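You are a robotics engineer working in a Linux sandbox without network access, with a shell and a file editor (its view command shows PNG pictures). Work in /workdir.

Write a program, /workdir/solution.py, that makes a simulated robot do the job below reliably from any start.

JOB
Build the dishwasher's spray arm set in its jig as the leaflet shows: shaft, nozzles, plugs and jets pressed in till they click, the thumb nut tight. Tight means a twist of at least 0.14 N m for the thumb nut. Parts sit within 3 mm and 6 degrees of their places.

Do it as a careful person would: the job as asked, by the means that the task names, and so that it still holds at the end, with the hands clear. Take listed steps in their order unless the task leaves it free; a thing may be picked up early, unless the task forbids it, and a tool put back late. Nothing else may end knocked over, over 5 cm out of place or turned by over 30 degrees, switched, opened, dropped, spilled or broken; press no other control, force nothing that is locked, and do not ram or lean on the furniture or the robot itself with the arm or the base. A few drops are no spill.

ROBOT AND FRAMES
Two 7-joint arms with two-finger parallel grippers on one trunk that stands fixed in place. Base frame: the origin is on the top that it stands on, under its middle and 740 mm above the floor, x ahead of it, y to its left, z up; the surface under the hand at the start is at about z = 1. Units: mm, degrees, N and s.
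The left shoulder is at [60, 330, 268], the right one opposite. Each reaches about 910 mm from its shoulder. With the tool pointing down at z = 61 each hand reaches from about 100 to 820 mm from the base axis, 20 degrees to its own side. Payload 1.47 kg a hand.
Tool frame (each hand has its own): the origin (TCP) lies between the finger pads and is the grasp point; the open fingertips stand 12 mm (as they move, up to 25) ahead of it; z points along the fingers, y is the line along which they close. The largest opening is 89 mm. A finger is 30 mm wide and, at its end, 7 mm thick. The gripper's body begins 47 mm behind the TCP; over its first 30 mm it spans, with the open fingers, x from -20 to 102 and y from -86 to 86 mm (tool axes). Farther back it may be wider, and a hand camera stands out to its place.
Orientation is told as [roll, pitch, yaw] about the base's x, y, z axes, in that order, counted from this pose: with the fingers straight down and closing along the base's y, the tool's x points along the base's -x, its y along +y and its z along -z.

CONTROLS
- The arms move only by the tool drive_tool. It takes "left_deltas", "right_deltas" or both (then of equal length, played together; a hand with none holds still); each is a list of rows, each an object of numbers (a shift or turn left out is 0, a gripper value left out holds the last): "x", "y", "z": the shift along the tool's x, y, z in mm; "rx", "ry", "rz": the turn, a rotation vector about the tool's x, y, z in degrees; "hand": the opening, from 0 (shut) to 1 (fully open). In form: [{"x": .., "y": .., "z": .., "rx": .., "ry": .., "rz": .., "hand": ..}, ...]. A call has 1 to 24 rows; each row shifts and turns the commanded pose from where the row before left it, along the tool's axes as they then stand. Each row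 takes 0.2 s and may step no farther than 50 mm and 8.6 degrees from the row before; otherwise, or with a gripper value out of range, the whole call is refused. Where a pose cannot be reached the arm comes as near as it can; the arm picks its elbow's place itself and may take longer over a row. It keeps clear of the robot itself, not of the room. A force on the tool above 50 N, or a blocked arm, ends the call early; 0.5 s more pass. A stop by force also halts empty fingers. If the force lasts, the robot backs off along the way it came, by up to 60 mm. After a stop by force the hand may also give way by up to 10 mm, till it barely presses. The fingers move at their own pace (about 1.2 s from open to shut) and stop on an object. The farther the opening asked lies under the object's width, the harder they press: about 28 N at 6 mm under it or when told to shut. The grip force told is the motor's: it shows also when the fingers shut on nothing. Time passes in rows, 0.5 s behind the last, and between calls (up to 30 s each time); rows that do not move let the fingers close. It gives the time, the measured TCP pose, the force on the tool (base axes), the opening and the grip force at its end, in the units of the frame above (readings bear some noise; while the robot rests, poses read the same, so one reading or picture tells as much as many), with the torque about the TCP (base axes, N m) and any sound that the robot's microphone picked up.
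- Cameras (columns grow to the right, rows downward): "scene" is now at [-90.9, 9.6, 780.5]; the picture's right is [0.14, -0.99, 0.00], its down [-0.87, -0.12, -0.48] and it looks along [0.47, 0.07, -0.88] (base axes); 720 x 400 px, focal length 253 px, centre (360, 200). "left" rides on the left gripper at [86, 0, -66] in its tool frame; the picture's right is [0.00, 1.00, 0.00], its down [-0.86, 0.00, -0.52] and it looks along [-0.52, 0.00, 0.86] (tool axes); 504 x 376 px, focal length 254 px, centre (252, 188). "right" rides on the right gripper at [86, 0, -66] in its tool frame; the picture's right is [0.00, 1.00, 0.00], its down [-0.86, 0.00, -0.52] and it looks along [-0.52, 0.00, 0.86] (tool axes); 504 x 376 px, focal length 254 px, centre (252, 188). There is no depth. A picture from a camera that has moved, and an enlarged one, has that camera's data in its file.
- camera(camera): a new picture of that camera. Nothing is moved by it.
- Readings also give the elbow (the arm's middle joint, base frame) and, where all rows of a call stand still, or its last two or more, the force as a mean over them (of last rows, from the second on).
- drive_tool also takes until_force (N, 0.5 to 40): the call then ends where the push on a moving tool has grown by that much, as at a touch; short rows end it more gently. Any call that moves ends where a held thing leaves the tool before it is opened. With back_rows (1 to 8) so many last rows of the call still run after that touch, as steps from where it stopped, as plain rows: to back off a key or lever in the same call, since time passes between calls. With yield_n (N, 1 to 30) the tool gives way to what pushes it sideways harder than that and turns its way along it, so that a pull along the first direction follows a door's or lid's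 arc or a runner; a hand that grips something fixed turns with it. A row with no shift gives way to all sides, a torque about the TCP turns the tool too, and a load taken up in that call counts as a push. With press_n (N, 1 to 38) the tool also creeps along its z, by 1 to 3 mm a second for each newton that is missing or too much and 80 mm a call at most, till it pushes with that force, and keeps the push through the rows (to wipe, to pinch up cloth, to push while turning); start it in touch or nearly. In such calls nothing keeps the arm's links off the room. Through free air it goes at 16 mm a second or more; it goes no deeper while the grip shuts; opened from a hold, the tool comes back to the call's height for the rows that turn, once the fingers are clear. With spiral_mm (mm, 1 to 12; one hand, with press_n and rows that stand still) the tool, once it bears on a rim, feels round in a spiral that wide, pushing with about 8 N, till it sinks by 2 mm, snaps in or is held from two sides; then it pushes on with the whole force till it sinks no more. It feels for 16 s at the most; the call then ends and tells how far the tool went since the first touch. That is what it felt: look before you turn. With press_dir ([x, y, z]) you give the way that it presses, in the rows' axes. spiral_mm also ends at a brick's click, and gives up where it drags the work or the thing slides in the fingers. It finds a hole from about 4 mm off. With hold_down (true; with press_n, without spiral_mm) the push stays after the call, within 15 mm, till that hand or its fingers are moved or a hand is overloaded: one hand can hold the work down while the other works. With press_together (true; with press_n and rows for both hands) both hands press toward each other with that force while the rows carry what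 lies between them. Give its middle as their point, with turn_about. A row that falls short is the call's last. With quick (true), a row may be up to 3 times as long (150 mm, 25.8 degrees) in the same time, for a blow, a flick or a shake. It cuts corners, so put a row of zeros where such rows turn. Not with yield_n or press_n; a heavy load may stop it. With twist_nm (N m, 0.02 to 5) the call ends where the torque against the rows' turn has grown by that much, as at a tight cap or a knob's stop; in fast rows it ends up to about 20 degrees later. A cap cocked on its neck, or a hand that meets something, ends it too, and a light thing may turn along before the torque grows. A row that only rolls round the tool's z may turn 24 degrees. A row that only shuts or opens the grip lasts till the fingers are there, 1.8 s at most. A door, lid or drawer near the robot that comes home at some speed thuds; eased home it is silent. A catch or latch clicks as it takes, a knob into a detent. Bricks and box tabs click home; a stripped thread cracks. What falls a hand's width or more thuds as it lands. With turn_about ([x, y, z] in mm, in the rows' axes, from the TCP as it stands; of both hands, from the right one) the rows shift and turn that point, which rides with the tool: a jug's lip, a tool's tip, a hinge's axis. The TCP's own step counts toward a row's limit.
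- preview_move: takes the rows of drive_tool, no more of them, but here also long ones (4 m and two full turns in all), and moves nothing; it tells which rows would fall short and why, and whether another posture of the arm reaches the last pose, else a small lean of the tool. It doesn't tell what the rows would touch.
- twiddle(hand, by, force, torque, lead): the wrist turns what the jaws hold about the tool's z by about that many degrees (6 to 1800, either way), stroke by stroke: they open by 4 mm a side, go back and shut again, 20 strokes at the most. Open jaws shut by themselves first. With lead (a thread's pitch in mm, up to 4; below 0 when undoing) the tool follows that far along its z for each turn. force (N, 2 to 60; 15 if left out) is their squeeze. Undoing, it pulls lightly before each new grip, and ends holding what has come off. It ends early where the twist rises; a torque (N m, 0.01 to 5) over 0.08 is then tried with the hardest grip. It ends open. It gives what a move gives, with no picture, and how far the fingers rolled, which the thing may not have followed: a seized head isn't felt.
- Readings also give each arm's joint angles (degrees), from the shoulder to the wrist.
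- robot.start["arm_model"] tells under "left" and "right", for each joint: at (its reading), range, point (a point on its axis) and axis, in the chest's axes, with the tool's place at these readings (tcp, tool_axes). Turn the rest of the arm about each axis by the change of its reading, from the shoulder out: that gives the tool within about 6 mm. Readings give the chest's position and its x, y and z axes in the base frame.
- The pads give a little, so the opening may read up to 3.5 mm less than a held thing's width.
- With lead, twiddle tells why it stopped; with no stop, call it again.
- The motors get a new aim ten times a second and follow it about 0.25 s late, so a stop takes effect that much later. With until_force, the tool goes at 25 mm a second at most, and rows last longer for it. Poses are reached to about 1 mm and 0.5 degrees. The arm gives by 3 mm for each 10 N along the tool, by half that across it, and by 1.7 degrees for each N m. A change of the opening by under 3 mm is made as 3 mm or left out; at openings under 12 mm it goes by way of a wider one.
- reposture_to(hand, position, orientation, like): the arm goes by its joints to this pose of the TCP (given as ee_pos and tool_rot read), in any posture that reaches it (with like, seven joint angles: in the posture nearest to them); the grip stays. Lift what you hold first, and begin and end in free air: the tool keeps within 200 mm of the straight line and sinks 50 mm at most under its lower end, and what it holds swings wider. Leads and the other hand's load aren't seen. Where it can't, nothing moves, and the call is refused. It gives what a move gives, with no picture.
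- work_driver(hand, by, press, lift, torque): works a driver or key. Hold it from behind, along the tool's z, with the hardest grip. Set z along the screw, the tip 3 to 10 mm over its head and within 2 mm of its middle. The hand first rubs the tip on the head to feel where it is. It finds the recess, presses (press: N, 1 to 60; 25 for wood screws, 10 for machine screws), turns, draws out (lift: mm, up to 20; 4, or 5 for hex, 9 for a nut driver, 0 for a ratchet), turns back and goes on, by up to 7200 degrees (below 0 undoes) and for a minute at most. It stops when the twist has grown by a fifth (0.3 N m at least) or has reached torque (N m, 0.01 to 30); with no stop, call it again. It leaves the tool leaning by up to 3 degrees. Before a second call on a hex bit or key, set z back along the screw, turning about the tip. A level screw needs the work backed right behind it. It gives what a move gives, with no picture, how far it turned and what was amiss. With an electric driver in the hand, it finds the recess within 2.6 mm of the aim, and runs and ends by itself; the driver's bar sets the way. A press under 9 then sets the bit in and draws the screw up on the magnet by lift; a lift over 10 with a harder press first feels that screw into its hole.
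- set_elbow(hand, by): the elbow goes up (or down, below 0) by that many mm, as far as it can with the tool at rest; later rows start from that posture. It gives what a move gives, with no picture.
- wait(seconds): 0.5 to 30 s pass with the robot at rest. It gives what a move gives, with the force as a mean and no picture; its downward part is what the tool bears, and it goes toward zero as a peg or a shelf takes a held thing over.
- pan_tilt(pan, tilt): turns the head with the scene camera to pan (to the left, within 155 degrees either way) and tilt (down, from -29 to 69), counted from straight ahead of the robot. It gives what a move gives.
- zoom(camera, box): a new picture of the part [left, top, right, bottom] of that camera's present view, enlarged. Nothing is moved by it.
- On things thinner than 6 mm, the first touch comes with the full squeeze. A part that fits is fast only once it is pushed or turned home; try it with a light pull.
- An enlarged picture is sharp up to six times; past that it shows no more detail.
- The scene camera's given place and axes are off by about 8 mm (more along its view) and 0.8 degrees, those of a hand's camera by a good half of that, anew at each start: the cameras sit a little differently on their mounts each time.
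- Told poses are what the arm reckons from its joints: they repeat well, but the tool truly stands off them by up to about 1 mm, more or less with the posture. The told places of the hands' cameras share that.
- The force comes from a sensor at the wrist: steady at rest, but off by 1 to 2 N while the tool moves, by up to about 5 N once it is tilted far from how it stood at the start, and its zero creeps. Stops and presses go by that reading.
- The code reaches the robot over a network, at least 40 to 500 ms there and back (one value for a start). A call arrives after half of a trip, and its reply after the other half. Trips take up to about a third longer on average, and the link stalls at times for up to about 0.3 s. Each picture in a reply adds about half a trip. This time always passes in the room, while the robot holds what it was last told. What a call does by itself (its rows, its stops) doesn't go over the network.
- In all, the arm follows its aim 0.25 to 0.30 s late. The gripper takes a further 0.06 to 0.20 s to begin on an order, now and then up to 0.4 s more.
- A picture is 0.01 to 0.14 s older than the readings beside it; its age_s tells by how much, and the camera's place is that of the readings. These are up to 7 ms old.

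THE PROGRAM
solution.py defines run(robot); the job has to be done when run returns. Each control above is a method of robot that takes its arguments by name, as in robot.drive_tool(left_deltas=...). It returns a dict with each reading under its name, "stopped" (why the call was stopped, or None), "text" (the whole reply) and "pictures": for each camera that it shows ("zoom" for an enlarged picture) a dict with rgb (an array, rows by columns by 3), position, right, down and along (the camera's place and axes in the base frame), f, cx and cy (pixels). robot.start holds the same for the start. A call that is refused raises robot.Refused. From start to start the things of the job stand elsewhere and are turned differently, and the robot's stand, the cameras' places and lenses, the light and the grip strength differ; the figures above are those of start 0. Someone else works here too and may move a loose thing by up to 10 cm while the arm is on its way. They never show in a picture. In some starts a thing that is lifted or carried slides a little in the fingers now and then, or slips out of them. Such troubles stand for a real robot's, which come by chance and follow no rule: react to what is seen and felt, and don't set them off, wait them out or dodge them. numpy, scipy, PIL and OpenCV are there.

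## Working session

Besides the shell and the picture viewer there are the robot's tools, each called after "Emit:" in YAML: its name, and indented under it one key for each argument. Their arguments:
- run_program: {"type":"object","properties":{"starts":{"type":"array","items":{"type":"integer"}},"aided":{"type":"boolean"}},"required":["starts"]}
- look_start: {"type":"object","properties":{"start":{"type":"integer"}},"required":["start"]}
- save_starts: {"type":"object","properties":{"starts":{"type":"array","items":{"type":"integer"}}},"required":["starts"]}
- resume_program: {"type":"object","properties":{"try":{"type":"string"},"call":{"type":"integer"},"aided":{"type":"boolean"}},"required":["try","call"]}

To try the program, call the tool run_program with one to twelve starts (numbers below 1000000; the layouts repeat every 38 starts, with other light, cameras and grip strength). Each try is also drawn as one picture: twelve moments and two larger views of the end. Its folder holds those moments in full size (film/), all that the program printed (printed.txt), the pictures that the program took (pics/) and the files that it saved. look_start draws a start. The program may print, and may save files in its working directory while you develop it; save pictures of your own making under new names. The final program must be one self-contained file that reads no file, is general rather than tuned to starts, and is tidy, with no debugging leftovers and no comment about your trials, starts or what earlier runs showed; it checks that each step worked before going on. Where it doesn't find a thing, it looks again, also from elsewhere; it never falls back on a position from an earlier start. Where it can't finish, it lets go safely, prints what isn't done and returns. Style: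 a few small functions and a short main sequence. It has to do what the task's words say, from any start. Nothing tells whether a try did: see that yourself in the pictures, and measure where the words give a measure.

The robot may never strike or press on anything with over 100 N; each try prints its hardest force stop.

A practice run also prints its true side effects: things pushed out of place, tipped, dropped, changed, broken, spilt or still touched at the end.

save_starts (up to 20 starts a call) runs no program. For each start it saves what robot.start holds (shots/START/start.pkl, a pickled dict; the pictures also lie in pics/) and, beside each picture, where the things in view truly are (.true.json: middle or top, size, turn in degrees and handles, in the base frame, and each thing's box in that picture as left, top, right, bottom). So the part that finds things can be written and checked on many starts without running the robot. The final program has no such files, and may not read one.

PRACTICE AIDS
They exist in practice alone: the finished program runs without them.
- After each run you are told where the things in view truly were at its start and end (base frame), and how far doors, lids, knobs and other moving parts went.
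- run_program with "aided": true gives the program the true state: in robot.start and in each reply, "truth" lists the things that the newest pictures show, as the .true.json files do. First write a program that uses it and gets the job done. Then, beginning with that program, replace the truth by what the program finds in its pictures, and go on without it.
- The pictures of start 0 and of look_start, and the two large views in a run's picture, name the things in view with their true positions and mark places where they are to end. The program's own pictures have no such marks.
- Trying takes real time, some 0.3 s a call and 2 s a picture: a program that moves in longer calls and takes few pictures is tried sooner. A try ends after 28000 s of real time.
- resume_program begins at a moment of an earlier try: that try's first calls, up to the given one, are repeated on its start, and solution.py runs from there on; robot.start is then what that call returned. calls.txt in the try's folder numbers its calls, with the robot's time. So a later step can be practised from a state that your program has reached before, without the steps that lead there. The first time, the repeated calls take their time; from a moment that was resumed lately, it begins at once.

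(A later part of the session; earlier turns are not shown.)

Emit:
run_program:
  starts: [114,118,123,135,136,143,144,145,148,149,131,117]
  aided: true

```text
start 114: the program ran to its end; ended at 1152 s after 638 calls; force stops 0; side effects: none; picture: runs/035_start114/film.png
truly, at the start (base frame, mm): seal ring middle [529.0, -312.0, 6.0], turned 58.0 degrees; bearing bush middle [518.0, 10.0, 7.0], turned 95.0 degrees; bearing bush middle [251.0, -132.0, 7.0], turned 85.0 degrees; spacer sleeve middle [159.0, -113.0, 12.0], turned -77.0 degrees; wash arm middle [274.0, 102.0, 12.0], turned -88.0 degrees; rinse arm middle [461.0, 132.0, 10.0], turned -94.0 degrees; arm shaft middle [494.0, -186.0, 64.0], turned 48.0 degrees; flush plug middle [498.0, 498.0, 13.0], turned -82.0 degrees; flush plug middle [542.0, 553.0, 13.0], turned 170.0 degrees; wash nozzle middle [303.0, 355.0, 13.0], turned -81.0 degrees; wash nozzle middle [518.0, 351.0, 13.0], turned 98.0 degrees; wash nozzle middle [108.0, 242.0, 11.0], turned -116.0 degrees; wash nozzle middle [603.0, 410.0, 11.0], turned 142.0 degrees; rinse jet middle [440.0, -124.0, 13.0], turned 57.0 degrees; rinse jet middle [399.0, -172.0, 13.0], turned -16.0 degrees; rinse jet middle [548.0, -122.0, 11.0], turned 82.0 degrees
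truly, at the end (base frame, mm): bearing bush middle [369.0, 130.0, 117.0], turned 99.0 degrees; spacer sleeve middle [369.0, 130.0, 84.0], turned -47.0 degrees; wash arm middle [369.0, 131.0, 62.0], turned -90.0 degrees; rinse arm middle [368.0, 131.0, 104.0], turned -90.0 degrees; arm shaft middle [369.0, 130.0, 76.0], turned 88.0 degrees; flush plug middle [368.0, 298.0, 75.0], turned -80.0 degrees; flush plug middle [369.0, -36.0, 75.0], turned 43.0 degrees; wash nozzle middle [369.0, 86.0, 75.0], turned -175.0 degrees; wash nozzle middle [369.0, 46.0, 75.0], turned 37.0 degrees; wash nozzle middle [368.0, 175.0, 75.0], turned -12.0 degrees; wash nozzle middle [368.0, 216.0, 75.0], turned -176.0 degrees; wash nozzle middle [369.0, 6.0, 75.0], turned -143.0 degrees; wash nozzle middle [368.0, 255.0, 75.0], turned 157.0 degrees; rinse jet middle [369.0, 56.0, 115.0], turned 72.0 degrees; rinse jet middle [369.0, -34.0, 115.0], turned -46.0 degrees; rinse jet middle [368.0, 206.0, 115.0], turned 171.0 degrees
Setback: the plug is not where it was seen
real 3454 cpu 182 MB 293

start 118: the program ran to its end; ended at 1277 s after 678 calls; force stops 0; side effects: none; picture: runs/035_start118/film.png
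truly, at the start (base frame, mm): seal ring middle [238.0, -69.0, 6.0], turned 110.0 degrees; bearing bush middle [441.0, -197.0, 7.0], turned 51.0 degrees; spacer sleeve middle [568.0, -135.0, 12.0], turned 80.0 degrees; wash arm middle [240.0, 172.0, 12.0], turned -97.0 degrees; rinse arm middle [508.0, 75.0, 10.0], turned -87.0 degrees; arm shaft middle [655.0, -154.0, 62.0], turned -163.0 degrees; flush plug middle [378.0, 519.0, 13.0], turned 170.0 degrees; flush plug middle [627.0, 422.0, 11.0], turned 72.0 degrees; wash nozzle middle [438.0, 366.0, 13.0], turned -105.0 degrees; wash nozzle middle [454.0, 263.0, 13.0], turned 129.0 degrees; wash nozzle middle [505.0, 468.0, 13.0], turned 4.0 degrees; wash nozzle middle [471.0, 583.0, 11.0], turned -148.0 degrees; rinse jet middle [539.0, -207.0, 13.0], turned 4.0 degrees; rinse jet middle [286.0, -162.0, 13.0], turned 149.0 degrees; rinse jet middle [154.0, -34.0, 11.0], turned 115.0 degrees; rinse jet middle [228.0, -177.0, 13.0], turned -100.0 degrees
truly, at the end (base frame, mm): bearing bush middle [369.0, 130.0, 117.0], turned 18.0 degrees; spacer sleeve middle [369.0, 130.0, 84.0], turned 155.0 degrees; wash arm middle [369.0, 131.0, 62.0], turned -90.0 degrees; rinse arm middle [369.0, 129.0, 104.0], turned -90.0 degrees; arm shaft middle [369.0, 130.0, 76.0], turned -89.0 degrees; flush plug middle [368.0, 298.0, 75.0], turned 140.0 degrees; flush plug middle [370.0, -36.0, 75.0], turned -32.0 degrees; wash nozzle middle [369.0, 176.0, 75.0], turned -161.0 degrees; wash nozzle middle [369.0, 86.0, 75.0], turned 39.0 degrees; wash nozzle middle [369.0, 6.0, 75.0], turned -159.0 degrees; wash nozzle middle [368.0, 216.0, 75.0], turned -11.0 degrees; wash nozzle middle [368.0, 256.0, 75.0], turned -177.0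 degrees; wash nozzle middle [369.0, 46.0, 75.0], turned -41.0 degrees; rinse jet middle [368.0, 294.0, 115.0], turned -38.0 degrees; rinse jet middle [369.0, 54.0, 115.0], turned -167.0 degrees; rinse jet middle [369.0, -36.0, 115.0], turned 100.0 degrees
Setback: no arm reaches there
real 3731 cpu 223 MB 293

start 123: the program ran to its end; ended at 1647 s after 796 calls; force stops 0; side effects: none; picture: runs/035_start123/film.png
truly, at the start (base frame, mm): seal ring middle [510.0, -346.0, 4.0], turned -170.0 degrees; bearing bush middle [391.0, -310.0, 7.0], turned 113.0 degrees; spacer sleeve middle [315.0, -259.0, 14.0], turned -18.0 degrees; wash arm middle [173.0, -16.0, 12.0], turned -91.0 degrees; rinse arm middle [396.0, 63.0, 10.0], turned -89.0 degrees; arm shaft middle [514.0, -229.0, 62.0], turned 142.0 degrees; flush plug middle [466.0, 349.0, 11.0], turned -133.0 degrees; flush plug middle [324.0, 284.0, 13.0], turned -128.0 degrees; wash nozzle middle [94.0, 217.0, 11.0], turned -156.0 degrees; wash nozzle middle [132.0, 249.0, 13.0], turned 143.0 degrees; wash nozzle middle [348.0, 241.0, 13.0], turned -180.0 degrees; wash nozzle middle [219.0, 446.0, 13.0], turned 87.0 degrees; rinse jet middle [342.0, -107.0, 13.0], turned -155.0 degrees; rinse jet middle [414.0, -182.0, 13.0], turned 23.0 degrees; rinse jet middle [529.0, -292.0, 7.0], turned -7.0 degrees; thumb nut middle [31.0, -182.0, 9.0], turned -128.0 degrees
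truly, at the end (base frame, mm): bearing bush middle [270.0, 30.0, 117.0], turned -171.0 degrees; spacer sleeve middle [269.0, 31.0, 84.0], turned -3.0 degrees; wash arm middle [269.0, 30.0, 62.0], turned -90.0 degrees; rinse arm middle [270.0, 30.0, 104.0], turned -90.0 degrees; arm shaft middle [269.0, 30.0, 76.0], turned -91.0 degrees; flush plug middle [270.0, -137.0, 75.0], turned 170.0 degrees; flush plug middle [268.0, 197.0, 75.0], turned -135.0 degrees; wash nozzle middle [268.0, 155.0, 75.0], turned 129.0 degrees; wash nozzle middle [270.0, -55.0, 75.0], turned -171.0 degrees; wash nozzle middle [270.0, -94.0, 75.0], turned 117.0 degrees; rinse jet middle [270.0, -135.0, 115.0], turned -171.0 degrees; rinse jet middle [270.0, 105.0, 115.0], turned 38.0 degrees; rinse jet middle [270.0, -45.0, 115.0], turned -47.0 degrees; thumb nut middle [269.0, 30.0, 132.0], turned 128.0 degrees
Setback: the fingers missed the plug
Setback: a move was refused: it found no way there; nothing moved
real 4339 cpu 288 MB 298

start 135: the program ran to its end; ended at 1460 s after 713 calls; force stops 0; side effects: none; picture: runs/035_start135/film.png
truly, at the start (base frame, mm): bearing bush middle [501.0, -363.0, 7.0], turned -106.0 degrees; bearing bush middle [675.0, -322.0, 5.0], turned 9.0 degrees; wash arm middle [281.0, -1.0, 12.0], turned -91.0 degrees; rinse arm middle [467.0, -88.0, 10.0], turned -89.0 degrees; arm shaft middle [315.0, -375.0, 64.0], turned 158.0 degrees; flush plug middle [574.0, 212.0, 11.0], turned 175.0 degrees; flush plug middle [519.0, 261.0, 13.0], turned -68.0 degrees; wash nozzle middle [379.0, 333.0, 13.0], turned 55.0 degrees; rinse jet middle [508.0, -407.0, 13.0], turned 3.0 degrees; rinse jet middle [502.0, -454.0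, 13.0], turned -101.0 degrees; rinse jet middle [417.0, -327.0, 13.0], turned -156.0 degrees; nozzle holder middle [379.0, 250.0, 10.0], turned -90.0 degrees; jet holder middle [380.0, -462.0, 10.0], turned -90.0 degrees; leaflet middle [646.0, -70.0, 133.0], turned -90.0 degrees; spray arm jig middle [370.0, -70.0, 55.0], turned -90.0 degrees; cross divider middle [500.0, -667.0, 30.0], turned -90.0 degrees
truly, at the end (base frame, mm): bearing bush middle [370.0, -70.0, 117.0], turned 22.0 degrees; spacer sleeve middle [369.0, -70.0, 84.0], turned 72.0 degrees; wash arm middle [368.0, -71.0, 62.0], turned -90.0 degrees; rinse arm middle [368.0, -71.0, 104.0], turned -90.0 degrees; arm shaft middle [369.0, -70.0, 76.0], turned -178.0 degrees; flush plug middle [368.0, 96.0, 75.0], turned 176.0 degrees; flush plug middle [369.0, -238.0, 75.0], turned -113.0 degrees; wash nozzle middle [368.0, 54.0, 75.0], turned -40.0 degrees; wash nozzle middle [369.0, -196.0, 75.0], turned -4.0 degrees; wash nozzle middle [369.0, -156.0, 75.0], turned 6.0 degrees; wash nozzle middle [369.0, -116.0, 75.0], turned -167.0 degrees; wash nozzle middle [368.0, -25.0, 75.0], turned -57.0 degrees; wash nozzle middle [368.0, 14.0, 75.0], turned 94.0 degrees; rinse jet middle [369.0, -146.0, 115.0], turned 46.0 degrees; rinse jet middle [369.0, -236.0, 115.0], turned -135.0 degrees; thumb nut middle [369.0, -70.0, 132.0], turned -123.0 degrees
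Setback: the fingers missed the nozzle
real 4191 cpu 211 MB 291

start 136: the program ran to its end; ended at 1363 s after 659 calls; force stops 0; side effects: none; picture: runs/035_start136/film.png
truly, at the start (base frame, mm): bearing bush middle [202.0, -105.0, 6.0], turned -109.0 degrees; spacer sleeve middle [619.0, -328.0, 12.0], turned -88.0 degrees; wash arm middle [264.0, -43.0, 12.0], turned -89.0 degrees; rinse arm middle [487.0, -68.0, 10.0], turned -88.0 degrees; arm shaft middle [477.0, -352.0, 64.0], turned 116.0 degrees; flush plug middle [146.0, 128.0, 11.0], turned -84.0 degrees; flush plug middle [522.0, 237.0, 13.0], turned 125.0 degrees; wash nozzle middle [58.0, 80.0, 11.0], turned 157.0 degrees; wash nozzle middle [437.0, 64.0, 13.0], turned 38.0 degrees; wash nozzle middle [206.0, 242.0, 11.0], turned 131.0 degrees; wash nozzle middle [424.0, 341.0, 13.0], turned 7.0 degrees; rinse jet middle [602.0, -385.0, 11.0], turned 8.0 degrees; rinse jet middle [404.0, -352.0, 13.0], turned 63.0 degrees; rinse jet middle [436.0, -265.0, 13.0], turned -100.0 degrees; thumb nut middle [89.0, -226.0, 9.0], turned 65.0 degrees; jet holder middle [379.0, -462.0, 10.0], turned -90.0 degrees
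truly, at the end (base frame, mm): bearing bush middle [369.0, -70.0, 117.0], turned 160.0 degrees; spacer sleeve middle [369.0, -70.0, 84.0], turned -41.0 degrees; wash arm middle [370.0, -69.0, 62.0], turned -90.0 degrees; rinse arm middle [369.0, -71.0, 104.0], turned -90.0 degrees; arm shaft middle [369.0, -70.0, 76.0], turned -180.0 degrees; wash nozzle middle [370.0, -154.0, 75.0], turned 39.0 degrees; wash nozzle middle [370.0, 16.0, 75.0], turned 132.0 degrees; wash nozzle middle [370.0, -24.0, 75.0], turned -36.0 degrees; wash nozzle middle [370.0, -114.0, 75.0], turned -23.0 degrees; wash nozzle middle [369.0, 56.0, 75.0], turned -20.0 degrees; rinse jet middle [368.0, 4.0, 115.0], turned 83.0 degrees; thumb nut middle [369.0, -70.0, 132.0], turned -28.0 degrees
Setback: the fingers missed the jet
real 3944 cpu 212 MB 286

start 143: the program ran to its end; ended at 1296 s after 682 calls; force stops 0; side effects: none; picture: runs/035_start143/film.png
truly, at the start (base frame, mm): seal ring middle [554.0, -273.0, 4.0], turned -71.0 degrees; bearing bush middle [192.0, -291.0, 7.0], turned 55.0 degrees; bearing bush middle [270.0, -244.0, 7.0], turned -29.0 degrees; spacer sleeve middle [467.0, -111.0, 14.0], turned 158.0 degrees; wash arm middle [144.0, -8.0, 12.0], turned 109.0 degrees; rinse arm middle [405.0, 79.0, 10.0], turned -89.0 degrees; arm shaft middle [268.0, -182.0, 64.0], turned -19.0 degrees; flush plug middle [444.0, 417.0, 13.0], turned 37.0 degrees; wash nozzle middle [442.0, 494.0, 13.0], turned -59.0 degrees; wash nozzle middle [465.0, 144.0, 13.0], turned 13.0 degrees; wash nozzle middle [257.0, 203.0, 13.0], turned 77.0 degrees; rinse jet middle [416.0, -374.0, 13.0], turned -55.0 degrees; rinse jet middle [336.0, -213.0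, 13.0], turned -96.0 degrees; rinse jet middle [521.0, -353.0, 11.0], turned -68.0 degrees; rinse jet middle [499.0, -190.0, 11.0], turned 101.0 degrees; thumb nut middle [431.0, -224.0, 11.0], turned 30.0 degrees
truly, at the end (base frame, mm): bearing bush middle [319.0, 80.0, 117.0], turned 161.0 degrees; spacer sleeve middle [319.0, 80.0, 84.0], turned 158.0 degrees; wash arm middle [319.0, 80.0, 62.0], turned 90.0 degrees; rinse arm middle [319.0, 80.0, 104.0], turned -90.0 degrees; arm shaft middle [319.0, 80.0, 76.0], turned 0.0 degrees; flush plug middle [320.0, -87.0, 75.0], turned -24.0 degrees; flush plug middle [318.0, 247.0, 75.0], turned 59.0 degrees; wash nozzle middle [320.0, -45.0, 75.0], turned -134.0 degrees; wash nozzle middle [319.0, -5.0, 75.0], turned 21.0 degrees; wash nozzle middle [318.0, 205.0, 75.0], turned 153.0 degrees; wash nozzle middle [318.0, 165.0, 75.0], turned 43.0 degrees; wash nozzle middle [319.0, 125.0, 75.0], turned -32.0 degrees; rinse jet middle [318.0, 155.0, 115.0], turned 65.0 degrees; rinse jet middle [319.0, -85.0, 115.0], turned 131.0 degrees; thumb nut middle [319.0, 80.0, 132.0], turned 15.0 degrees
Setback: the fingers missed the nozzle
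real 3941 cpu 196 MB 394

start 144: the program ran to its end; ended at 1633 s after 819 calls; force stops 0; side effects: none; picture: runs/035_start144/film.png
truly, at the start (base frame, mm): seal ring middle [223.0, -248.0, 6.0], turned 60.0 degrees; bearing bush middle [139.0, 6.0, 5.0], turned -154.0 degrees; bearing bush middle [358.0, -352.0, 7.0], turned 120.0 degrees; spacer sleeve middle [453.0, -298.0, 14.0], turned -61.0 degrees; wash arm middle [226.0, 0.0, 12.0], turned -91.0 degrees; rinse arm middle [443.0, -35.0, 10.0], turned -93.0 degrees; arm shaft middle [334.0, -304.0, 64.0], turned -176.0 degrees; flush plug middle [512.0, 306.0, 11.0], turned 117.0 degrees; flush plug middle [382.0, 430.0, 11.0], turned 77.0 degrees; wash nozzle middle [99.0, 141.0, 11.0], turned 153.0 degrees; wash nozzle middle [321.0, 229.0, 13.0], turned 152.0 degrees; wash nozzle middle [240.0, 411.0, 11.0], turned 103.0 degrees; wash nozzle middle [386.0, 12.0, 13.0], turned 36.0 degrees; wash nozzle middle [486.0, 375.0, 13.0], turned -99.0 degrees; wash nozzle middle [454.0, 235.0, 13.0], turned -21.0 degrees; rinse jet middle [550.0, -419.0, 11.0], turned 65.0 degrees
truly, at the end (base frame, mm): bearing bush middle [320.0, -20.0, 117.0], turned 151.0 degrees; spacer sleeve middle [320.0, -20.0, 84.0], turned 15.0 degrees; wash arm middle [319.0, -19.0, 62.0], turned -90.0 degrees; rinse arm middle [319.0, -20.0, 104.0], turned -90.0 degrees; arm shaft middle [319.0, -20.0, 76.0], turned 180.0 degrees; flush plug middle [319.0, 148.0, 75.0], turned 64.0 degrees; flush plug middle [318.0, -186.0, 75.0], turned -45.0 degrees; wash nozzle middle [319.0, -64.0, 75.0], turned 136.0 degrees; wash nozzle middle [319.0, 26.0, 75.0], turned 97.0 degrees; rinse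 jet middle [319.0, 145.0, 115.0], turned -145.0 degrees; rinse jet middle [319.0, 55.0, 115.0], turned 160.0 degrees; rinse jet middle [319.0, -95.0, 115.0], turned -158.0 degrees; rinse jet middle [319.0, -185.0, 115.0], turned -18.0 degrees; thumb nut middle [319.0, -20.0, 132.0], turned -174.0 degrees
Setback: the shaft sits askew in the fingers
Setback: the plug slipped out of the fingers
Setback: the plug is not in its seat
Setback: no grasp fits the plug as it lay
Setback: the thumb nut slipped out of the fingers
real 4337 cpu 271 MB 300

start 145: the program ran to its end; ended at 1448 s after 690 calls; force stops 0; side effects: none; picture: runs/035_start145/film.png
truly, at the start (base frame, mm): seal ring middle [434.0, -203.0, 6.0], turned 44.0 degrees; bearing bush middle [484.0, -385.0, 7.0], turned 50.0 degrees; bearing bush middle [145.0, -46.0, 5.0], turned -148.0 degrees; spacer sleeve middle [198.0, -130.0, 12.0], turned 109.0 degrees; wash arm middle [261.0, 80.0, 12.0], turned -90.0 degrees; rinse arm middle [459.0, 107.0, 10.0], turned -90.0 degrees; arm shaft middle [188.0, -229.0, 62.0], turned 153.0 degrees; flush plug middle [521.0, 107.0, 13.0], turned -120.0 degrees; flush plug middle [488.0, 494.0, 13.0], turned 140.0 degrees; wash nozzle middle [207.0, 279.0, 11.0], turned 121.0 degrees; wash nozzle middle [315.0, 516.0, 11.0], turned -9.0 degrees; wash nozzle middle [426.0, 516.0, 11.0], turned -88.0 degrees; rinse jet middle [199.0, -57.0, 11.0], turned -79.0 degrees; rinse jet middle [331.0, -180.0, 13.0], turned -70.0 degrees; rinse jet middle [260.0, -338.0, 13.0], turned 122.0 degrees; thumb nut middle [508.0, -263.0, 11.0], turned -103.0 degrees
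truly, at the end (base frame, mm): bearing bush middle [369.0, 81.0, 117.0], turned 51.0 degrees; spacer sleeve middle [369.0, 80.0, 84.0], turned -177.0 degrees; wash arm middle [369.0, 81.0, 62.0], turned -90.0 degrees; rinse arm middle [369.0, 81.0, 104.0], turned -90.0 degrees; arm shaft middle [369.0, 80.0, 76.0], turned 178.0 degrees; wash nozzle middle [369.0, 36.0, 75.0], turned 76.0 degrees; wash nozzle middle [368.0, 126.0, 75.0], turned -23.0 degrees; rinse jet middle [369.0, -84.0, 115.0], turned -58.0 degrees; rinse jet middle [368.0, 246.0, 115.0], turned -56.0 degrees; thumb nut middle [369.0, 80.0, 132.0], turned -104.0 degrees
Setback: no arm reaches there
real 4101 cpu 218 MB 296

start 148: the program ran to its end; ended at 1379 s after 694 calls; force stops 0; side effects: none; picture: runs/035_start148/film.png
truly, at the start (base frame, mm): seal ring middle [290.0, -350.0, 6.0], turned 46.0 degrees; bearing bush middle [492.0, -398.0, 7.0], turned 81.0 degrees; bearing bush middle [258.0, -417.0, 7.0], turned 57.0 degrees; wash arm middle [278.0, -23.0, 12.0], turned -88.0 degrees; rinse arm middle [477.0, -140.0, 10.0], turned -95.0 degrees; arm shaft middle [185.0, -288.0, 62.0], turned -108.0 degrees; flush plug middle [494.0, 175.0, 13.0], turned -150.0 degrees; flush plug middle [447.0, 147.0, 13.0], turned -72.0 degrees; wash nozzle middle [192.0, 278.0, 11.0], turned -137.0 degrees; wash nozzle middle [510.0, 340.0, 13.0], turned 59.0 degrees; wash nozzle middle [379.0, 395.0, 11.0], turned -74.0 degrees; wash nozzle middle [170.0, 150.0, 11.0], turned 91.0 degrees; wash nozzle middle [263.0, 393.0, 11.0], turned -130.0 degrees; wash nozzle middle [205.0, 213.0, 11.0], turned -24.0 degrees; rinse jet middle [264.0, -283.0, 13.0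], turned 80.0 degrees; rinse jet middle [175.0, -182.0, 11.0], turned 35.0 degrees
truly, at the end (base frame, mm): bearing bush middle [369.0, -70.0, 117.0], turned 14.0 degrees; spacer sleeve middle [369.0, -70.0, 84.0], turned -177.0 degrees; wash arm middle [370.0, -70.0, 62.0], turned -90.0 degrees; rinse arm middle [369.0, -69.0, 104.0], turned -90.0 degrees; arm shaft middle [370.0, -70.0, 76.0], turned -90.0 degrees; flush plug middle [370.0, 97.0, 75.0], turned -136.0 degrees; flush plug middle [369.0, -237.0, 75.0], turned -57.0 degrees; wash nozzle middle [370.0, -25.0, 75.0], turned 75.0 degrees; wash nozzle middle [369.0, -195.0, 75.0], turned 139.0 degrees; wash nozzle middle [370.0, -115.0, 75.0], turned -39.0 degrees; rinse jet middle [369.0, -234.0, 115.0], turned 51.0 degrees; rinse jet middle [368.0, 96.0, 115.0], turned -40.0 degrees; rinse jet middle [369.0, 6.0, 115.0], turned -93.0 degrees; rinse jet middle [369.0, -144.0, 115.0], turned -12.0 degrees; thumb nut middle [370.0, -70.0, 132.0], turned 134.0 degrees
Setback: the fingers missed the nozzle
Setback: no arm reaches there
Setback: no arm reaches there
real 3959 cpu 218 MB 292

start 149: the program ran to its end; ended at 2138 s after 1054 calls; force stops 0; side effects: none; picture: runs/035_start149/film.png
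truly, at the start (base frame, mm): spacer sleeve middle [228.0, 102.0, 14.0], turned 85.0 degrees; wash arm middle [261.0, 330.0, 12.0], turned -90.0 degrees; rinse arm middle [505.0, 390.0, 10.0], turned -89.0 degrees; arm shaft middle [337.0, 19.0, 64.0], turned -113.0 degrees; flush plug middle [219.0, 557.0, 13.0], turned -172.0 degrees; flush plug middle [137.0, 726.0, 11.0], turned 90.0 degrees; wash nozzle middle [85.0, 608.0, 11.0], turned 130.0 degrees; wash nozzle middle [410.0, 723.0, 13.0], turned -26.0 degrees; wash nozzle middle [269.0, 566.0, 13.0], turned -140.0 degrees; wash nozzle middle [177.0, 752.0, 11.0], turned 129.0 degrees; wash nozzle middle [342.0, 782.0, 11.0], turned -129.0 degrees; wash nozzle middle [143.0, 425.0, 11.0], turned -146.0 degrees; rinse jet middle [442.0, 167.0, 13.0], turned 64.0 degrees; rinse jet middle [450.0, 5.0, 13.0], turned 52.0 degrees; rinse jet middle [567.0, 93.0, 11.0], turned 155.0 degrees; rinse jet middle [640.0, 60.0, 11.0], turned -115.0 degrees
truly, at the end (base frame, mm): bearing bush middle [370.0, 330.0, 117.0], turned -162.0 degrees; spacer sleeve middle [370.0, 330.0, 84.0], turned 136.0 degrees; wash arm middle [369.0, 329.0, 62.0], turned 90.0 degrees; rinse arm middle [369.0, 329.0, 104.0], turned -90.0 degrees; arm shaft middle [369.0, 330.0, 76.0], turned -90.0 degrees; wash nozzle middle [369.0, 414.0, 75.0], turned 86.0 degrees; wash nozzle middle [369.0, 454.0, 75.0], turned 85.0 degrees; rinse jet middle [368.0, 404.0, 115.0], turned 143.0 degrees; thumb nut middle [369.0, 330.0, 132.0], turned -16.0 degrees
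Setback: the wash arm slipped out of the fingers
Setback: the thumb nut slipped out of the fingers
Setback: the thumb nut is not where it was seen
Setback: the thumb nut is not where it was seen
Setback: the thumb nut is not where it was seen
real 5222 cpu 415 MB 387

start 131: the program ran to its end; ended at 1803 s after 884 calls; force stops 0; side effects: none; picture: runs/035_start131/film.png
truly, at the start (base frame, mm): seal ring middle [564.0, -135.0, 4.0], turned 180.0 degrees; bearing bush middle [536.0, -199.0, 5.0], turned -132.0 degrees; bearing bush middle [118.0, 112.0, 5.0], turned 165.0 degrees; spacer sleeve middle [157.0, 43.0, 14.0], turned 76.0 degrees; wash arm middle [211.0, 180.0, 12.0], turned -90.0 degrees; rinse arm middle [437.0, 135.0, 10.0], turned -92.0 degrees; arm shaft middle [224.0, -114.0, 64.0], turned -15.0 degrees; flush plug middle [343.0, 613.0, 11.0], turned 64.0 degrees; flush plug middle [476.0, 441.0, 13.0], turned 52.0 degrees; wash nozzle middle [510.0, 530.0, 11.0], turned 16.0 degrees; wash nozzle middle [538.0, 594.0, 11.0], turned 48.0 degrees; wash nozzle middle [461.0, 545.0, 13.0], turned 158.0 degrees; wash nozzle middle [387.0, 334.0, 13.0], turned -47.0 degrees; wash nozzle middle [555.0, 478.0, 11.0], turned 161.0 degrees; rinse jet middle [472.0, -200.0, 13.0], turned 147.0 degrees; thumb nut middle [562.0, -68.0, 9.0], turned -37.0 degrees
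truly, at the end (base frame, mm): bearing bush middle [319.0, 180.0, 117.0], turned -56.0 degrees; spacer sleeve middle [320.0, 180.0, 84.0], turned 122.0 degrees; wash arm middle [319.0, 179.0, 62.0], turned -90.0 degrees; rinse arm middle [319.0, 181.0, 104.0], turned -90.0 degrees; arm shaft middle [319.0, 180.0, 76.0], turned -1.0 degrees; flush plug middle [318.0, 346.0, 75.0], turned 79.0 degrees; flush plug middle [319.0, 12.0, 75.0], turned -25.0 degrees; wash nozzle middle [318.0, 224.0, 75.0], turned -47.0 degrees; wash nozzle middle [318.0, 95.0, 76.0], turned -12.0 degrees; wash nozzle middle [318.0, 264.0, 76.0], turned 98.0 degrees; wash nozzle middle [318.0, 304.0, 76.0], turned -93.0 degrees; wash nozzle middle [319.0, 54.0, 75.0], turned -145.0 degrees; wash nozzle middle [319.0, 134.0, 75.0], turned 85.0 degrees; rinse jet middle [319.0, 16.0, 115.0], turned -150.0 degrees; rinse jet middle [318.0, 256.0, 115.0], turned -151.0 degrees; thumb nut middle [319.0, 180.0, 132.0], turned -15.0 degrees
Setback: the fingers missed the nozzle
Setback: no grasp fits the nozzle as it lay
Setback: no grasp fits the nozzle as it lay
Setback: no grasp fits the nozzle as it lay
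Setback: no grasp fits the nozzle as it lay
Setback: no grasp fits the nozzle as it lay
Setback: no grasp fits the nozzle as it lay
Setback: no grasp fits the nozzle as it lay
Setback: no grasp fits the nozzle as it lay
Setback: the fingers missed the nozzle
Setback: no grasp fits the nozzle as it lay
real 4543 cpu 367 MB 365

start 117: the program ran to its end; ended at 203 s after 92 calls; force stops 0; side effects: none; picture: runs/035_start117/film.png
truly, at the start (base frame, mm): seal ring middle [204.0, -248.0, 5.0], turned 75.0 degrees; bearing bush middle [278.0, -174.0, 7.0], turned -50.0 degrees; bearing bush middle [239.0, -78.0, 7.0], turned -122.0 degrees; spacer sleeve middle [272.0, -333.0, 14.0], turned -16.0 degrees; wash arm middle [132.0, 8.0, 10.0], turned 99.0 degrees; rinse arm middle [474.0, -69.0, 10.0], turned -89.0 degrees; arm shaft middle [432.0, -334.0, 64.0], turned 102.0 degrees; flush plug middle [349.0, 340.0, 13.0], turned 81.0 degrees; wash nozzle middle [433.0, 364.0, 11.0], turned 74.0 degrees; wash nozzle middle [260.0, 10.0, 13.0], turned 179.0 degrees; wash nozzle middle [522.0, -27.0, 13.0], turned 126.0 degrees; wash nozzle middle [478.0, 313.0, 13.0], turned 105.0 degrees; wash nozzle middle [344.0, 381.0, 11.0], turned 52.0 degrees; wash nozzle middle [248.0, 157.0, 10.0], turned -68.0 degrees; rinse jet middle [446.0, -399.0, 13.0], turned 171.0 degrees; rinse jet middle [381.0, -339.0, 13.0], turned -4.0 degrees
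truly, at the end (base frame, mm): seal ring middle [204.0, -248.0, 5.0], turned 75.0 degrees; bearing bush middle [278.0, -174.0, 7.0], turned -50.0 degrees; bearing bush middle [239.0, -78.0, 7.0], turned -122.0 degrees; spacer sleeve middle [272.0, -333.0, 14.0], turned -16.0 degrees; wash arm middle [132.0, 8.0, 10.0], turned 99.0 degrees; rinse arm middle [474.0, -69.0, 10.0], turned -89.0 degrees; arm shaft middle [432.0, -334.0, 64.0], turned 102.0 degrees; flush plug middle [224.0, 206.0, 13.0], turned 133.0 degrees; flush plug middle [349.0, 340.0, 13.0], turned 81.0 degrees; wash nozzle middle [433.0, 364.0, 11.0], turned 74.0 degrees; wash nozzle middle [344.0, 381.0, 11.0], turned 52.0 degrees; wash nozzle middle [248.0, 157.0, 10.0], turned -68.0 degrees; rinse jet middle [446.0, -399.0, 13.0], turned 171.0 degrees; rinse jet middle [381.0, -339.0, 13.0], turned -4.0 degrees; thumb nut middle [606.0, -369.0, 9.0], turned -43.0 degrees
Not done: a move was stopped: stopped (left hand): the arm was blocked (forearm on something outside); the com
real 712 cpu 126 MB 303
```

```bash
cd /workdir && ls && wc -l src/*.py && cat src/a_geom.py src/b_arm.py
```

```text
dev
mont.py
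pics
runs
shots
solution.py
src
start0
topview.py
  107 src/a_geom.py
  143 src/b_arm.py
  167 src/c_motion.py
  140 src/d_shapes.py
  274 src/e_vision.py
  258 src/f_bench.py
  190 src/g_job.py
  311 src/h_mount.py
 1590 total
"""Builds the dishwasher's spray arm set in its jig, in the order of the leaflet.

Lengths are in mm, poses are 4 x 4 matrices in the base frame, joint angles are in radians.
"""
import copy
import itertools
from dataclasses import dataclass

import cv2
import numpy as np
from scipy import ndimage
from scipy.spatial.transform import Rotation


class Failed(Exception):
    """A step did not work out."""


class Missing(Failed):
    """A part is nowhere to be seen."""


class NoWay(Failed):
    """An arm cannot get to where it should go."""


# ---------------------------------------------------------------- geometry

def frame(origin=(0, 0, 0), **turns):
    """A pose at `origin`, turned about its own axes by so many degrees, in the order given."""
    pose = np.eye(4)
    pose[:3, 3] = origin
    for axis, angle in turns.items():
        pose[:3, :3] = pose[:3, :3] @ cv2.Rodrigues(np.radians(angle) * np.eye(3)['xyz'.index(axis)])[0]
    return pose


def nudge(six):
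    """The pose made of a shift and a rotation vector in degrees."""
    pose = frame(six[:3])
    pose[:3, :3] = cv2.Rodrigues(np.radians(np.array(six[3:], float)))[0]
    return pose


def raised(pose, height):
    return frame((0, 0, height)) @ pose


def moved(pose, points):
    return np.asarray(points) @ pose[:3, :3].T + pose[:3, 3]


def heading(vector):
    return np.degrees(np.arctan2(vector[1], vector[0]))


def length(vectors):
    return np.linalg.norm(vectors, axis=-1)


def angle_between(a, b):
    return np.degrees(np.arctan2(length(np.cross(a[:3], b[:3])), np.dot(a[:3], b[:3])))


def tilt_of(pose):
    return angle_between(pose[:, 2], (0, 0, 1))


def difference(a, b):
    """How unlike two poses are: mm and degrees added up."""
    return length(a[:3, 3] - b[:3, 3]) + np.degrees(length(cv2.Rodrigues(a[:3, :3].T @ b[:3, :3])[0].ravel()))


inverse = np.linalg.inv


def block(pose, low, high, margin=0):
    """An obstacle: the box between two corners in the axes of `pose`, grown by a margin."""
    low, high = np.array(low, float), np.array(high, float)
    return inverse(pose @ frame((low + high) / 2)), (high - low) / 2, margin


def pillar(foot, radius, height):
    """The blocks that make up an upright cylinder."""
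    return [block(frame(foot, z=turn), (-radius, -0.42 * radius, 0), (radius, 0.42 * radius, height)) for turn in (0, 45, 90, 135)]


def distance_to(blocks, points):
    """Distance from each point to the nearest block, below zero inside one."""
    nearest = np.full(points.shape[:-1], np.inf)
    for to_local, half, margin in blocks:
        out = np.abs(moved(to_local, points)) - half
        nearest = np.minimum(nearest, length(np.maximum(out, 0)) + np.minimum(out.max(-1), 0) - margin)
    return nearest


def hidden(blocks, eye, points):
    """Which points lie in or behind a block, seen from the eye."""
    behind = np.zeros(np.shape(points)[:-1], bool)
    for to_local, half, margin in blocks:
        start = moved(to_local, eye)
        way = moved(to_local, points) - start + 1e-9
        a, b = (-half - margin - start) / way, (half + margin - start) / way
        behind |= np.maximum(np.minimum(a, b).max(-1), 0) < np.minimum(np.maximum(a, b).min(-1), 1)
    return behind


# ---------------------------------------------------------------- the arms

OPEN = 88.9
STRAIGHT_DOWN = frame(y=180)
PARKED = np.radians([0, -30, 0, 105, 0, 135, 0])


def fingertip(width):
    """How far the fingertips stand ahead of the TCP at this opening."""
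    return np.sqrt(55 ** 2 - (width / 2 - 9) ** 2) - 30


def finger_balls(width):
    """Balls (x, y, z, radius) in tool axes that fill the finger on the +y side."""
    rows = [(3.5, 3.5, 4, (-11.5, -4, 4, 11.5)), (6.5, 14, 7, (-9, 0, 9)), (8, 28, 10, (-8, 8)),
            (14, 45, 14, (-6, 6)), (22, 62, 20, (0,))]
    return np.array([(x, width / 2 + out, fingertip(width) - back, r) for out, back, r, xs in rows for x in xs])


def hand_balls(width):
    side = np.vstack([finger_balls(width), (0, 35 + 0.3 * width, -70, 25)])
    body = [(0, 0, -70, 23), (0, 0, -118, 56), (0, 0, -170, 46), (88, 0, -78, 30), (55, 0, -108, 30)]
    return np.vstack([side, side * (1, -1, 1, 1), body])


class Arm:
    """Kinematics and shape of one arm, with its last readings and what it carries."""

    def __init__(self, name, start):
        model = start['arm_model'][name]
        chest = frame(start['chest position'])
        chest[:3, :3] = np.transpose(start['chest axes'])
        tool = frame(model['tcp'])
        tool[:3, :3] = np.transpose(model['tool_axes'])
        self.name, self.model_tool, self.model_q = name, chest @ tool, np.radians(model['at'])
        self.low, self.high = np.radians(model['range']).T
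        self.points = moved(chest, model['point'])
        self.axes = np.array(model['axis']) @ chest[:3, :3].T
        self.axes /= length(self.axes)[:, None]
        self.base = self.points[0] * (1, 1, 0)
        self.held, self.hold, self.load = None, None, []
        self.camera_error, self.cast, self.aim = np.eye(4), 1, np.eye(4)
        self.read(start)

    def read(self, reply):
        self.q = np.radians(reply[self.name + '_joint angles'])
        roll, pitch, yaw = reply[self.name + '_tool_rot']
        self.pose = frame(reply[self.name + '_ee_pos'], z=yaw, y=pitch, x=roll) @ STRAIGHT_DOWN
        self.width = reply[self.name + '_grip_width']
        self.force = np.array(reply[self.name + '_force'])
        self.note_aim(self.aim)

    def note_aim(self, pose):
        """Keeps the pose that the tool was told to take, from which the next rows count, unless it ended elsewhere."""
        self.aim = pose if difference(pose, self.pose) < 2 else self.pose

    def carry(self, part):
        """Notes the part, or None, as held: as it lay, but drawn to the middle and squared up by the pads."""
        self.held, self.load = part, []
        if part:
            pad = frame((0, 0, fingertip(self.width) - 5))
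            hold = inverse(self.pose @ pad) @ part.pose
            square = np.degrees(np.cross(hold[:3, 2], hold[:3, 2] * (1, 0, 1)))
            self.hold = pad @ nudge((0, 0, 0, *square)) @ hold
            self.hold[1, 3] = 0
            for low, high in part.kind.shape.bulk:
                grid = [np.linspace(a, b, int((b - a) / 40) + 2) for a, b in zip(low, high)]
                self.load += [(*moved(self.hold, point), 0) for point in itertools.product(*grid)]

    def links(self, q):
        """For each posture, how the base and the seven links have moved from the model's posture."""
        links = [np.tile(np.eye(4), (len(q), 1, 1))]
        for angle, axis, point in zip((q - self.model_q).T[..., None, None], self.axes, self.points):
            cross, step = np.cross(np.eye(3), axis), links[0].copy()
            step[:, :3, :3] += np.sin(angle) * cross + (1 - np.cos(angle)) * (cross @ cross)
            step[:, :3, 3] = point - step[:, :3, :3] @ point
            links.append(links[-1] @ step)
        return np.stack(links, 1)

    def tool(self, q):
        return self.links(q)[:, 7] @ self.model_tool

    def solve(self, goals, q, rounds=30):
        """Postures near `q` that put the tool at the goals, and which of them get there."""
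        for _ in range(rounds):
            links = self.links(q)
            tool = links[:, 7] @ self.model_tool
            axes = np.einsum('njab,jb->nja', links[:, :7, :3, :3], self.axes)
            points = np.einsum('njab,jb->nja', links[:, :7, :3, :3], self.points) + links[:, :7, :3, 3]
            turn = Rotation.from_matrix(goals[..., :3, :3] @ tool[:, :3, :3].transpose(0, 2, 1)).as_rotvec()
            error = np.hstack([(goals[..., :3, 3] - tool[:, :3, 3]) / 300, turn])
            jacobian = np.dstack([np.cross(axes, tool[:, None, :3, 3] - points) / 300, axes])
            normal = jacobian.transpose(0, 2, 1) @ jacobian + 1e-3 * np.eye(6)
            step = (jacobian @ np.linalg.solve(normal, error[..., None]))[..., 0]
            step /= np.maximum(1, np.abs(step).max(1, keepdims=True) / 0.4)
            q = np.clip(q + step, self.low + 0.07, self.high - 0.07)
        return q, length(error) < 1e-3

    def seeds(self, goal):
        """Starting guesses for `solve`: the present posture, elbow up or aside, wrist either way."""
        swing = heading(goal[:3, 3] - self.base) * np.sign(self.axes[0, 2])
        guesses = [(swing, 0, 0, 80, 0, 80, 0), (swing, -10, 0, 50, 160, -50, 0), (swing, -10, 0, 50, -160, -50, 0)]
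        for side in (-1, 1):
            guesses += [(swing + 35 * side, 10, -40 * side, 70, 0, 70, 0),
                        (swing + 30 * side, 0, 0, 60, 90 * side, 80, 0), (swing + 30 * side, 0, 0, 60, -90 * side, 80, 0)]
        return np.vstack([self.q, np.radians(guesses)])

    def may_take(self, q):
        """Which postures are open to the arm now: with a load, the wrist stays bent the same way."""
        return (q[:, 5] * self.q[5] > 0) | (self.held is None)

    def balls(self, q, width):
        """Balls that fill the arm in each posture: centres, radii and their rank from base to hand."""
        shoulder, _, upper, elbow, wrist = self.points[:5]
        bend = wrist + self.axes[4] * ((elbow - wrist) @ self.axes[4])
        inward = self.axes * np.sign(self.axes[0, 2])
        rows = [(0, 0, *self.base + (x, 0, z), r) for x, z, r in ((16, 71, 65), (0, 105, 76), (0, 140, 76), (0, 175, 76), (0, 210, 76))]
        rows += [(2, 1, *shoulder + u * (upper - shoulder) + side * inward[1], r) for u, side, r in
                 ((0, 0, 62), (0, 90, 52), (0.33, 90, 55), (0.38, 0, 60), (0.66, 0, 52), (0.9, 0, 58))]
        rows += [(3, 2, *elbow + side * inward[3], 55) for side in (-60, 0, 55)]
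        rows += [(4, 3, *bend + u * (wrist - bend) + side * inward[3], r) for u, side, r in
                 ((0.1, -60, 52), (0.15, 0, 55), (0.36, 0, 50), (0.55, 0, 46), (0.77, 0, 52))]
        rows += [(5, 4, *wrist + side * inward[5], r) for side, r in ((0, 50), (-50, 42))]
        rows += [(6, 5, *moved(self.model_tool, (0, 0, z)), 48) for z in (-250, -210)]
        rows += [(7, 6, *moved(self.model_tool, b[:3]), b[3]) for b in [*hand_balls(width), *self.load]]
        rows = np.array(rows)
        links = self.links(q)[:, rows[:, 0].astype(int), :3]
        return np.einsum('nmab,mb->nma', links[..., :3], rows[:, 2:5]) + links[..., 3], rows[:, 5], rows[:, 1]

    def clearance(self, q, width, blocks, other, other_q, with_load=False):
        """For each posture, the least gap to the blocks, to the arm itself and to the other arm."""
        if len(q) > 300:
            return np.hstack([self.clearance(half, width, blocks, other, other_q, with_load) for half in np.array_split(q, 2)])
        centres, radii, rank = self.balls(q, width)
        gaps = (distance_to(blocks, centres) - radii - 9 * (rank < 5))[:, (rank > 0) & ((radii > 0) | with_load)].min(1)
        a, b = np.nonzero(rank[:, None] - rank >= 3)
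        radii = radii + (11 + 0.3 * radii) * (radii < 24)
        own = length(centres[:, a] - centres[:, b]) - radii[a] - radii[b] - 8 * (rank[b] > 0)
        others, other_radii, other_rank = other.balls(other_q[None], other.width)
        between = length(centres[:, :, None] - others[0]) - radii[:, None] - other_radii - 27 * (other_rank > 0)
        return np.minimum.reduce([gaps, own.min(1), between.min((1, 2))])
```

```bash
cd /workdir && cat src/c_motion.py
```

```text
# ---------------------------------------------------------------- moving

@dataclass
class Option:
    """One way to do a step: the tool poses it passes in turn, and what they need."""
    poses: list
    cost: float = 0
    arm: Arm = None
    q: np.ndarray = None


class Mover:
    """Plans and makes the moves of both arms among the obstacles that `blocks()` lists."""

    def __init__(self, robot):
        self.robot = robot
        self.arms = [Arm(name, robot.start) for name in ('left', 'right')]
        self.random = np.random.default_rng(0)
        self.whim = 0

    def blocks(self):
        raise NotImplementedError

    def other(self, arm):
        return self.arms[arm is self.arms[0]]

    def call(self, control, **arguments):
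        reply = getattr(self.robot, control)(**arguments)
        for arm in self.arms:
            arm.read(reply)
        return reply

    def rank(self, options, width, arms=None, blocks=None, other_q=PARKED):
        """The options that an arm can follow without touching anything, each with its posture, best first."""
        blocks, ranked = blocks or self.blocks(), []
        for arm in (arms or self.arms) if options else ():
            seeds = [arm.seeds(option.poses[0]) for option in options]
            index = np.repeat(np.arange(len(options)), len(seeds[0]))
            q, first, gap, strain = np.vstack(seeds), None, np.full(len(index), np.inf), np.zeros(len(index))
            for goals in np.array([option.poses for option in options]).transpose(1, 0, 2, 3):
                if not len(index):
                    break
                before = q
                q, good = arm.solve(goals[index], q, 30 if first is None else 8)
                if first is None:
                    first, good = q, good & arm.may_take(q)
                else:
                    good &= np.abs(q - before).max(1) < 0.9
                gap[good] = np.minimum(gap[good], arm.clearance(q[good], width, blocks, self.other(arm), other_q))
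                spare = np.minimum(q - arm.low, arm.high - q).min(1)
                strain = np.maximum(strain, 4 * np.maximum(0, 0.35 - spare) + 4 * np.maximum(0, 0.3 - np.abs(q[:, 5])))
                good &= gap > 0
                index, q, first, gap, strain = index[good], q[good], first[good], gap[good], strain[good]
            whim = self.whim * self.random.random(len(options))
            for i, q, gap, strain in zip(index, first, gap, strain):
                odd = 0.6 * abs(q[2]) + 0.4 * abs(q[4]) + whim[i]
                cost = options[i].cost + 0.4 * np.abs(q - arm.q).max() + odd + strain + 0.25 * max(0, 10 - gap)
                ranked.append(Option(options[i].poses, cost, arm, q))
        return sorted(ranked, key=lambda option: option.cost)

    def route(self, arm, goal):
        """Postures by which the arm gets to the goal posture, or None."""
        other = self.other(arm)
        blocks = self.blocks() + [block(np.eye(4), (-2000, -2000, -100), (2000, 2000, 25))]

        def gaps(q):
            return arm.clearance(q, arm.width, blocks, other, other.q, with_load=True)

        def free(a, b):
            steps = int(np.abs(b - a).max() / 0.04) + 3
            gap = gaps(np.linspace(a, b, steps))
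            from_end = np.minimum(gap[0] + np.arange(steps), gap[-1] + np.arange(steps)[::-1])
            return np.all(gap >= np.minimum(15, from_end - 3))

        def lifted(q):
            tool = arm.tool(q[None])[0]
            for height in (240, 190, 150):
                up, good = arm.solve(raised(tool, max(0, height - tool[2, 3])), q[None], 10)
                if good[0] and gaps(up)[0] > 10 and free(q, up[0]):
                    return up[0]
            return q

        if free(arm.q, goal):
            return [goal]
        a, b = lifted(arm.q), lifted(goal)
        spread = self.random.normal(size=(240, 7)) * np.linspace(0.1, 0.9, 240)[:, None]
        vias = (a + b) / 2 + self.random.random((240, 1)) * (PARKED - (a + b) / 2) + spread
        vias = np.clip(vias, arm.low + 0.1, arm.high - 0.1)
        vias = sorted(vias[(gaps(vias) > 25) & arm.may_take(vias)], key=lambda via: length(via - a) + length(via - b))
        for way in [[a], [b], [a, b]] + [[a, via, b] for via in vias]:
            way = [arm.q, *way, goal]
            if all(free(p, q) for p, q in zip(way, way[1:])):
                for i in range(len(way) - 2, 0, -1):
                    if free(way[i - 1], way[i + 1]):
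                        del way[i]
                return way[1:]
        return None

    def swing(self, arm, q):
        """One straight move in the joints, split where the tool would stray far from a straight line."""
        path = arm.tool(np.linspace(arm.q, q, 9))
        places = path[:, :3, 3]
        sag = min(places[0, 2], places[-1, 2]) - places[:, 2].min()
        if sag > 35 or length(places - np.linspace(places[0], places[-1], 9)).max() > 160:
            self.swing(arm, (arm.q + q) / 2)
            self.swing(arm, q)
        elif np.abs(q - arm.q).max() > 0.003:
            angles = Rotation.from_matrix((path[-1] @ STRAIGHT_DOWN)[:3, :3]).as_euler('xyz', degrees=True)
            try:
                reply = self.call('reposture_to', hand=arm.name, position=places[-1].tolist(),
                                  orientation=angles.tolist(), like=np.degrees(q).tolist())
            except self.robot.Refused as refusal:
                raise NoWay(f'a move was refused: {refusal}') from None
            arm.note_aim(path[-1])
            if reply['stopped']:
                raise Failed(f'a move was stopped: {reply["stopped"]}')

    def travel(self, arm, q):
        way = self.route(arm, q)
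        if way is None:
            raise NoWay(f'the {arm.name} arm has no free way')
        for posture in way:
            self.swing(arm, posture)

    def park(self, arm):
        if np.abs(arm.q - PARKED).max() > 0.1:
            self.travel(arm, PARKED)

    def begin(self, ranked, width=None):
        """Takes an arm to the first pose of the best option that it can get to."""
        reason, tried = 'no arm reaches there', []
        for option in ranked:
            if len(tried) < 10 and all(np.abs(option.q - q).max() > 0.4 for q in tried):
                try:
                    self.park(self.other(option.arm))
                    if width is not None:
                        self.grip(option.arm, width)
                    self.travel(option.arm, option.q)
                    return option
                except NoWay as failure:
                    reason = failure
                    tried.append(option.q)
        raise NoWay(reason)

    def drive(self, arm, goal, step=30, **feel):
        """A straight move of the tool, in rows of `step` mm; tells whether it was stopped."""
        start, arm.aim = arm.aim, goal
        turn = Rotation.from_matrix(start[:3, :3].T @ goal[:3, :3]).as_rotvec(degrees=True)
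        shift = (goal - start)[:3, 3]
        count = min(24, int(max(length(shift) / step, length(turn) / 8)) + 1)
        rows = []
        for i in range(count):
            local = shift / count @ (start @ nudge((0, 0, 0, *turn * i / count)))[:3, :3]
            rows.append(dict(zip(('x', 'y', 'z', 'rx', 'ry', 'rz'), map(float, (*local, *turn / count)))))
        stopped = self.play(arm, rows, **feel)['stopped']
        if stopped:
            arm.note_aim(frame(shift * ((arm.pose - goal)[:3, 3] @ shift) / (shift @ shift + 1e-9)) @ goal)
        return bool(stopped)

    def grip(self, arm, width):
        if abs(arm.width - width) > 1.5:
            self.play(arm, [{'hand': float(width / OPEN)}])

    def play(self, arm, rows, **feel):
        return self.call('drive_tool', **{arm.name + '_deltas': rows}, **feel)
```

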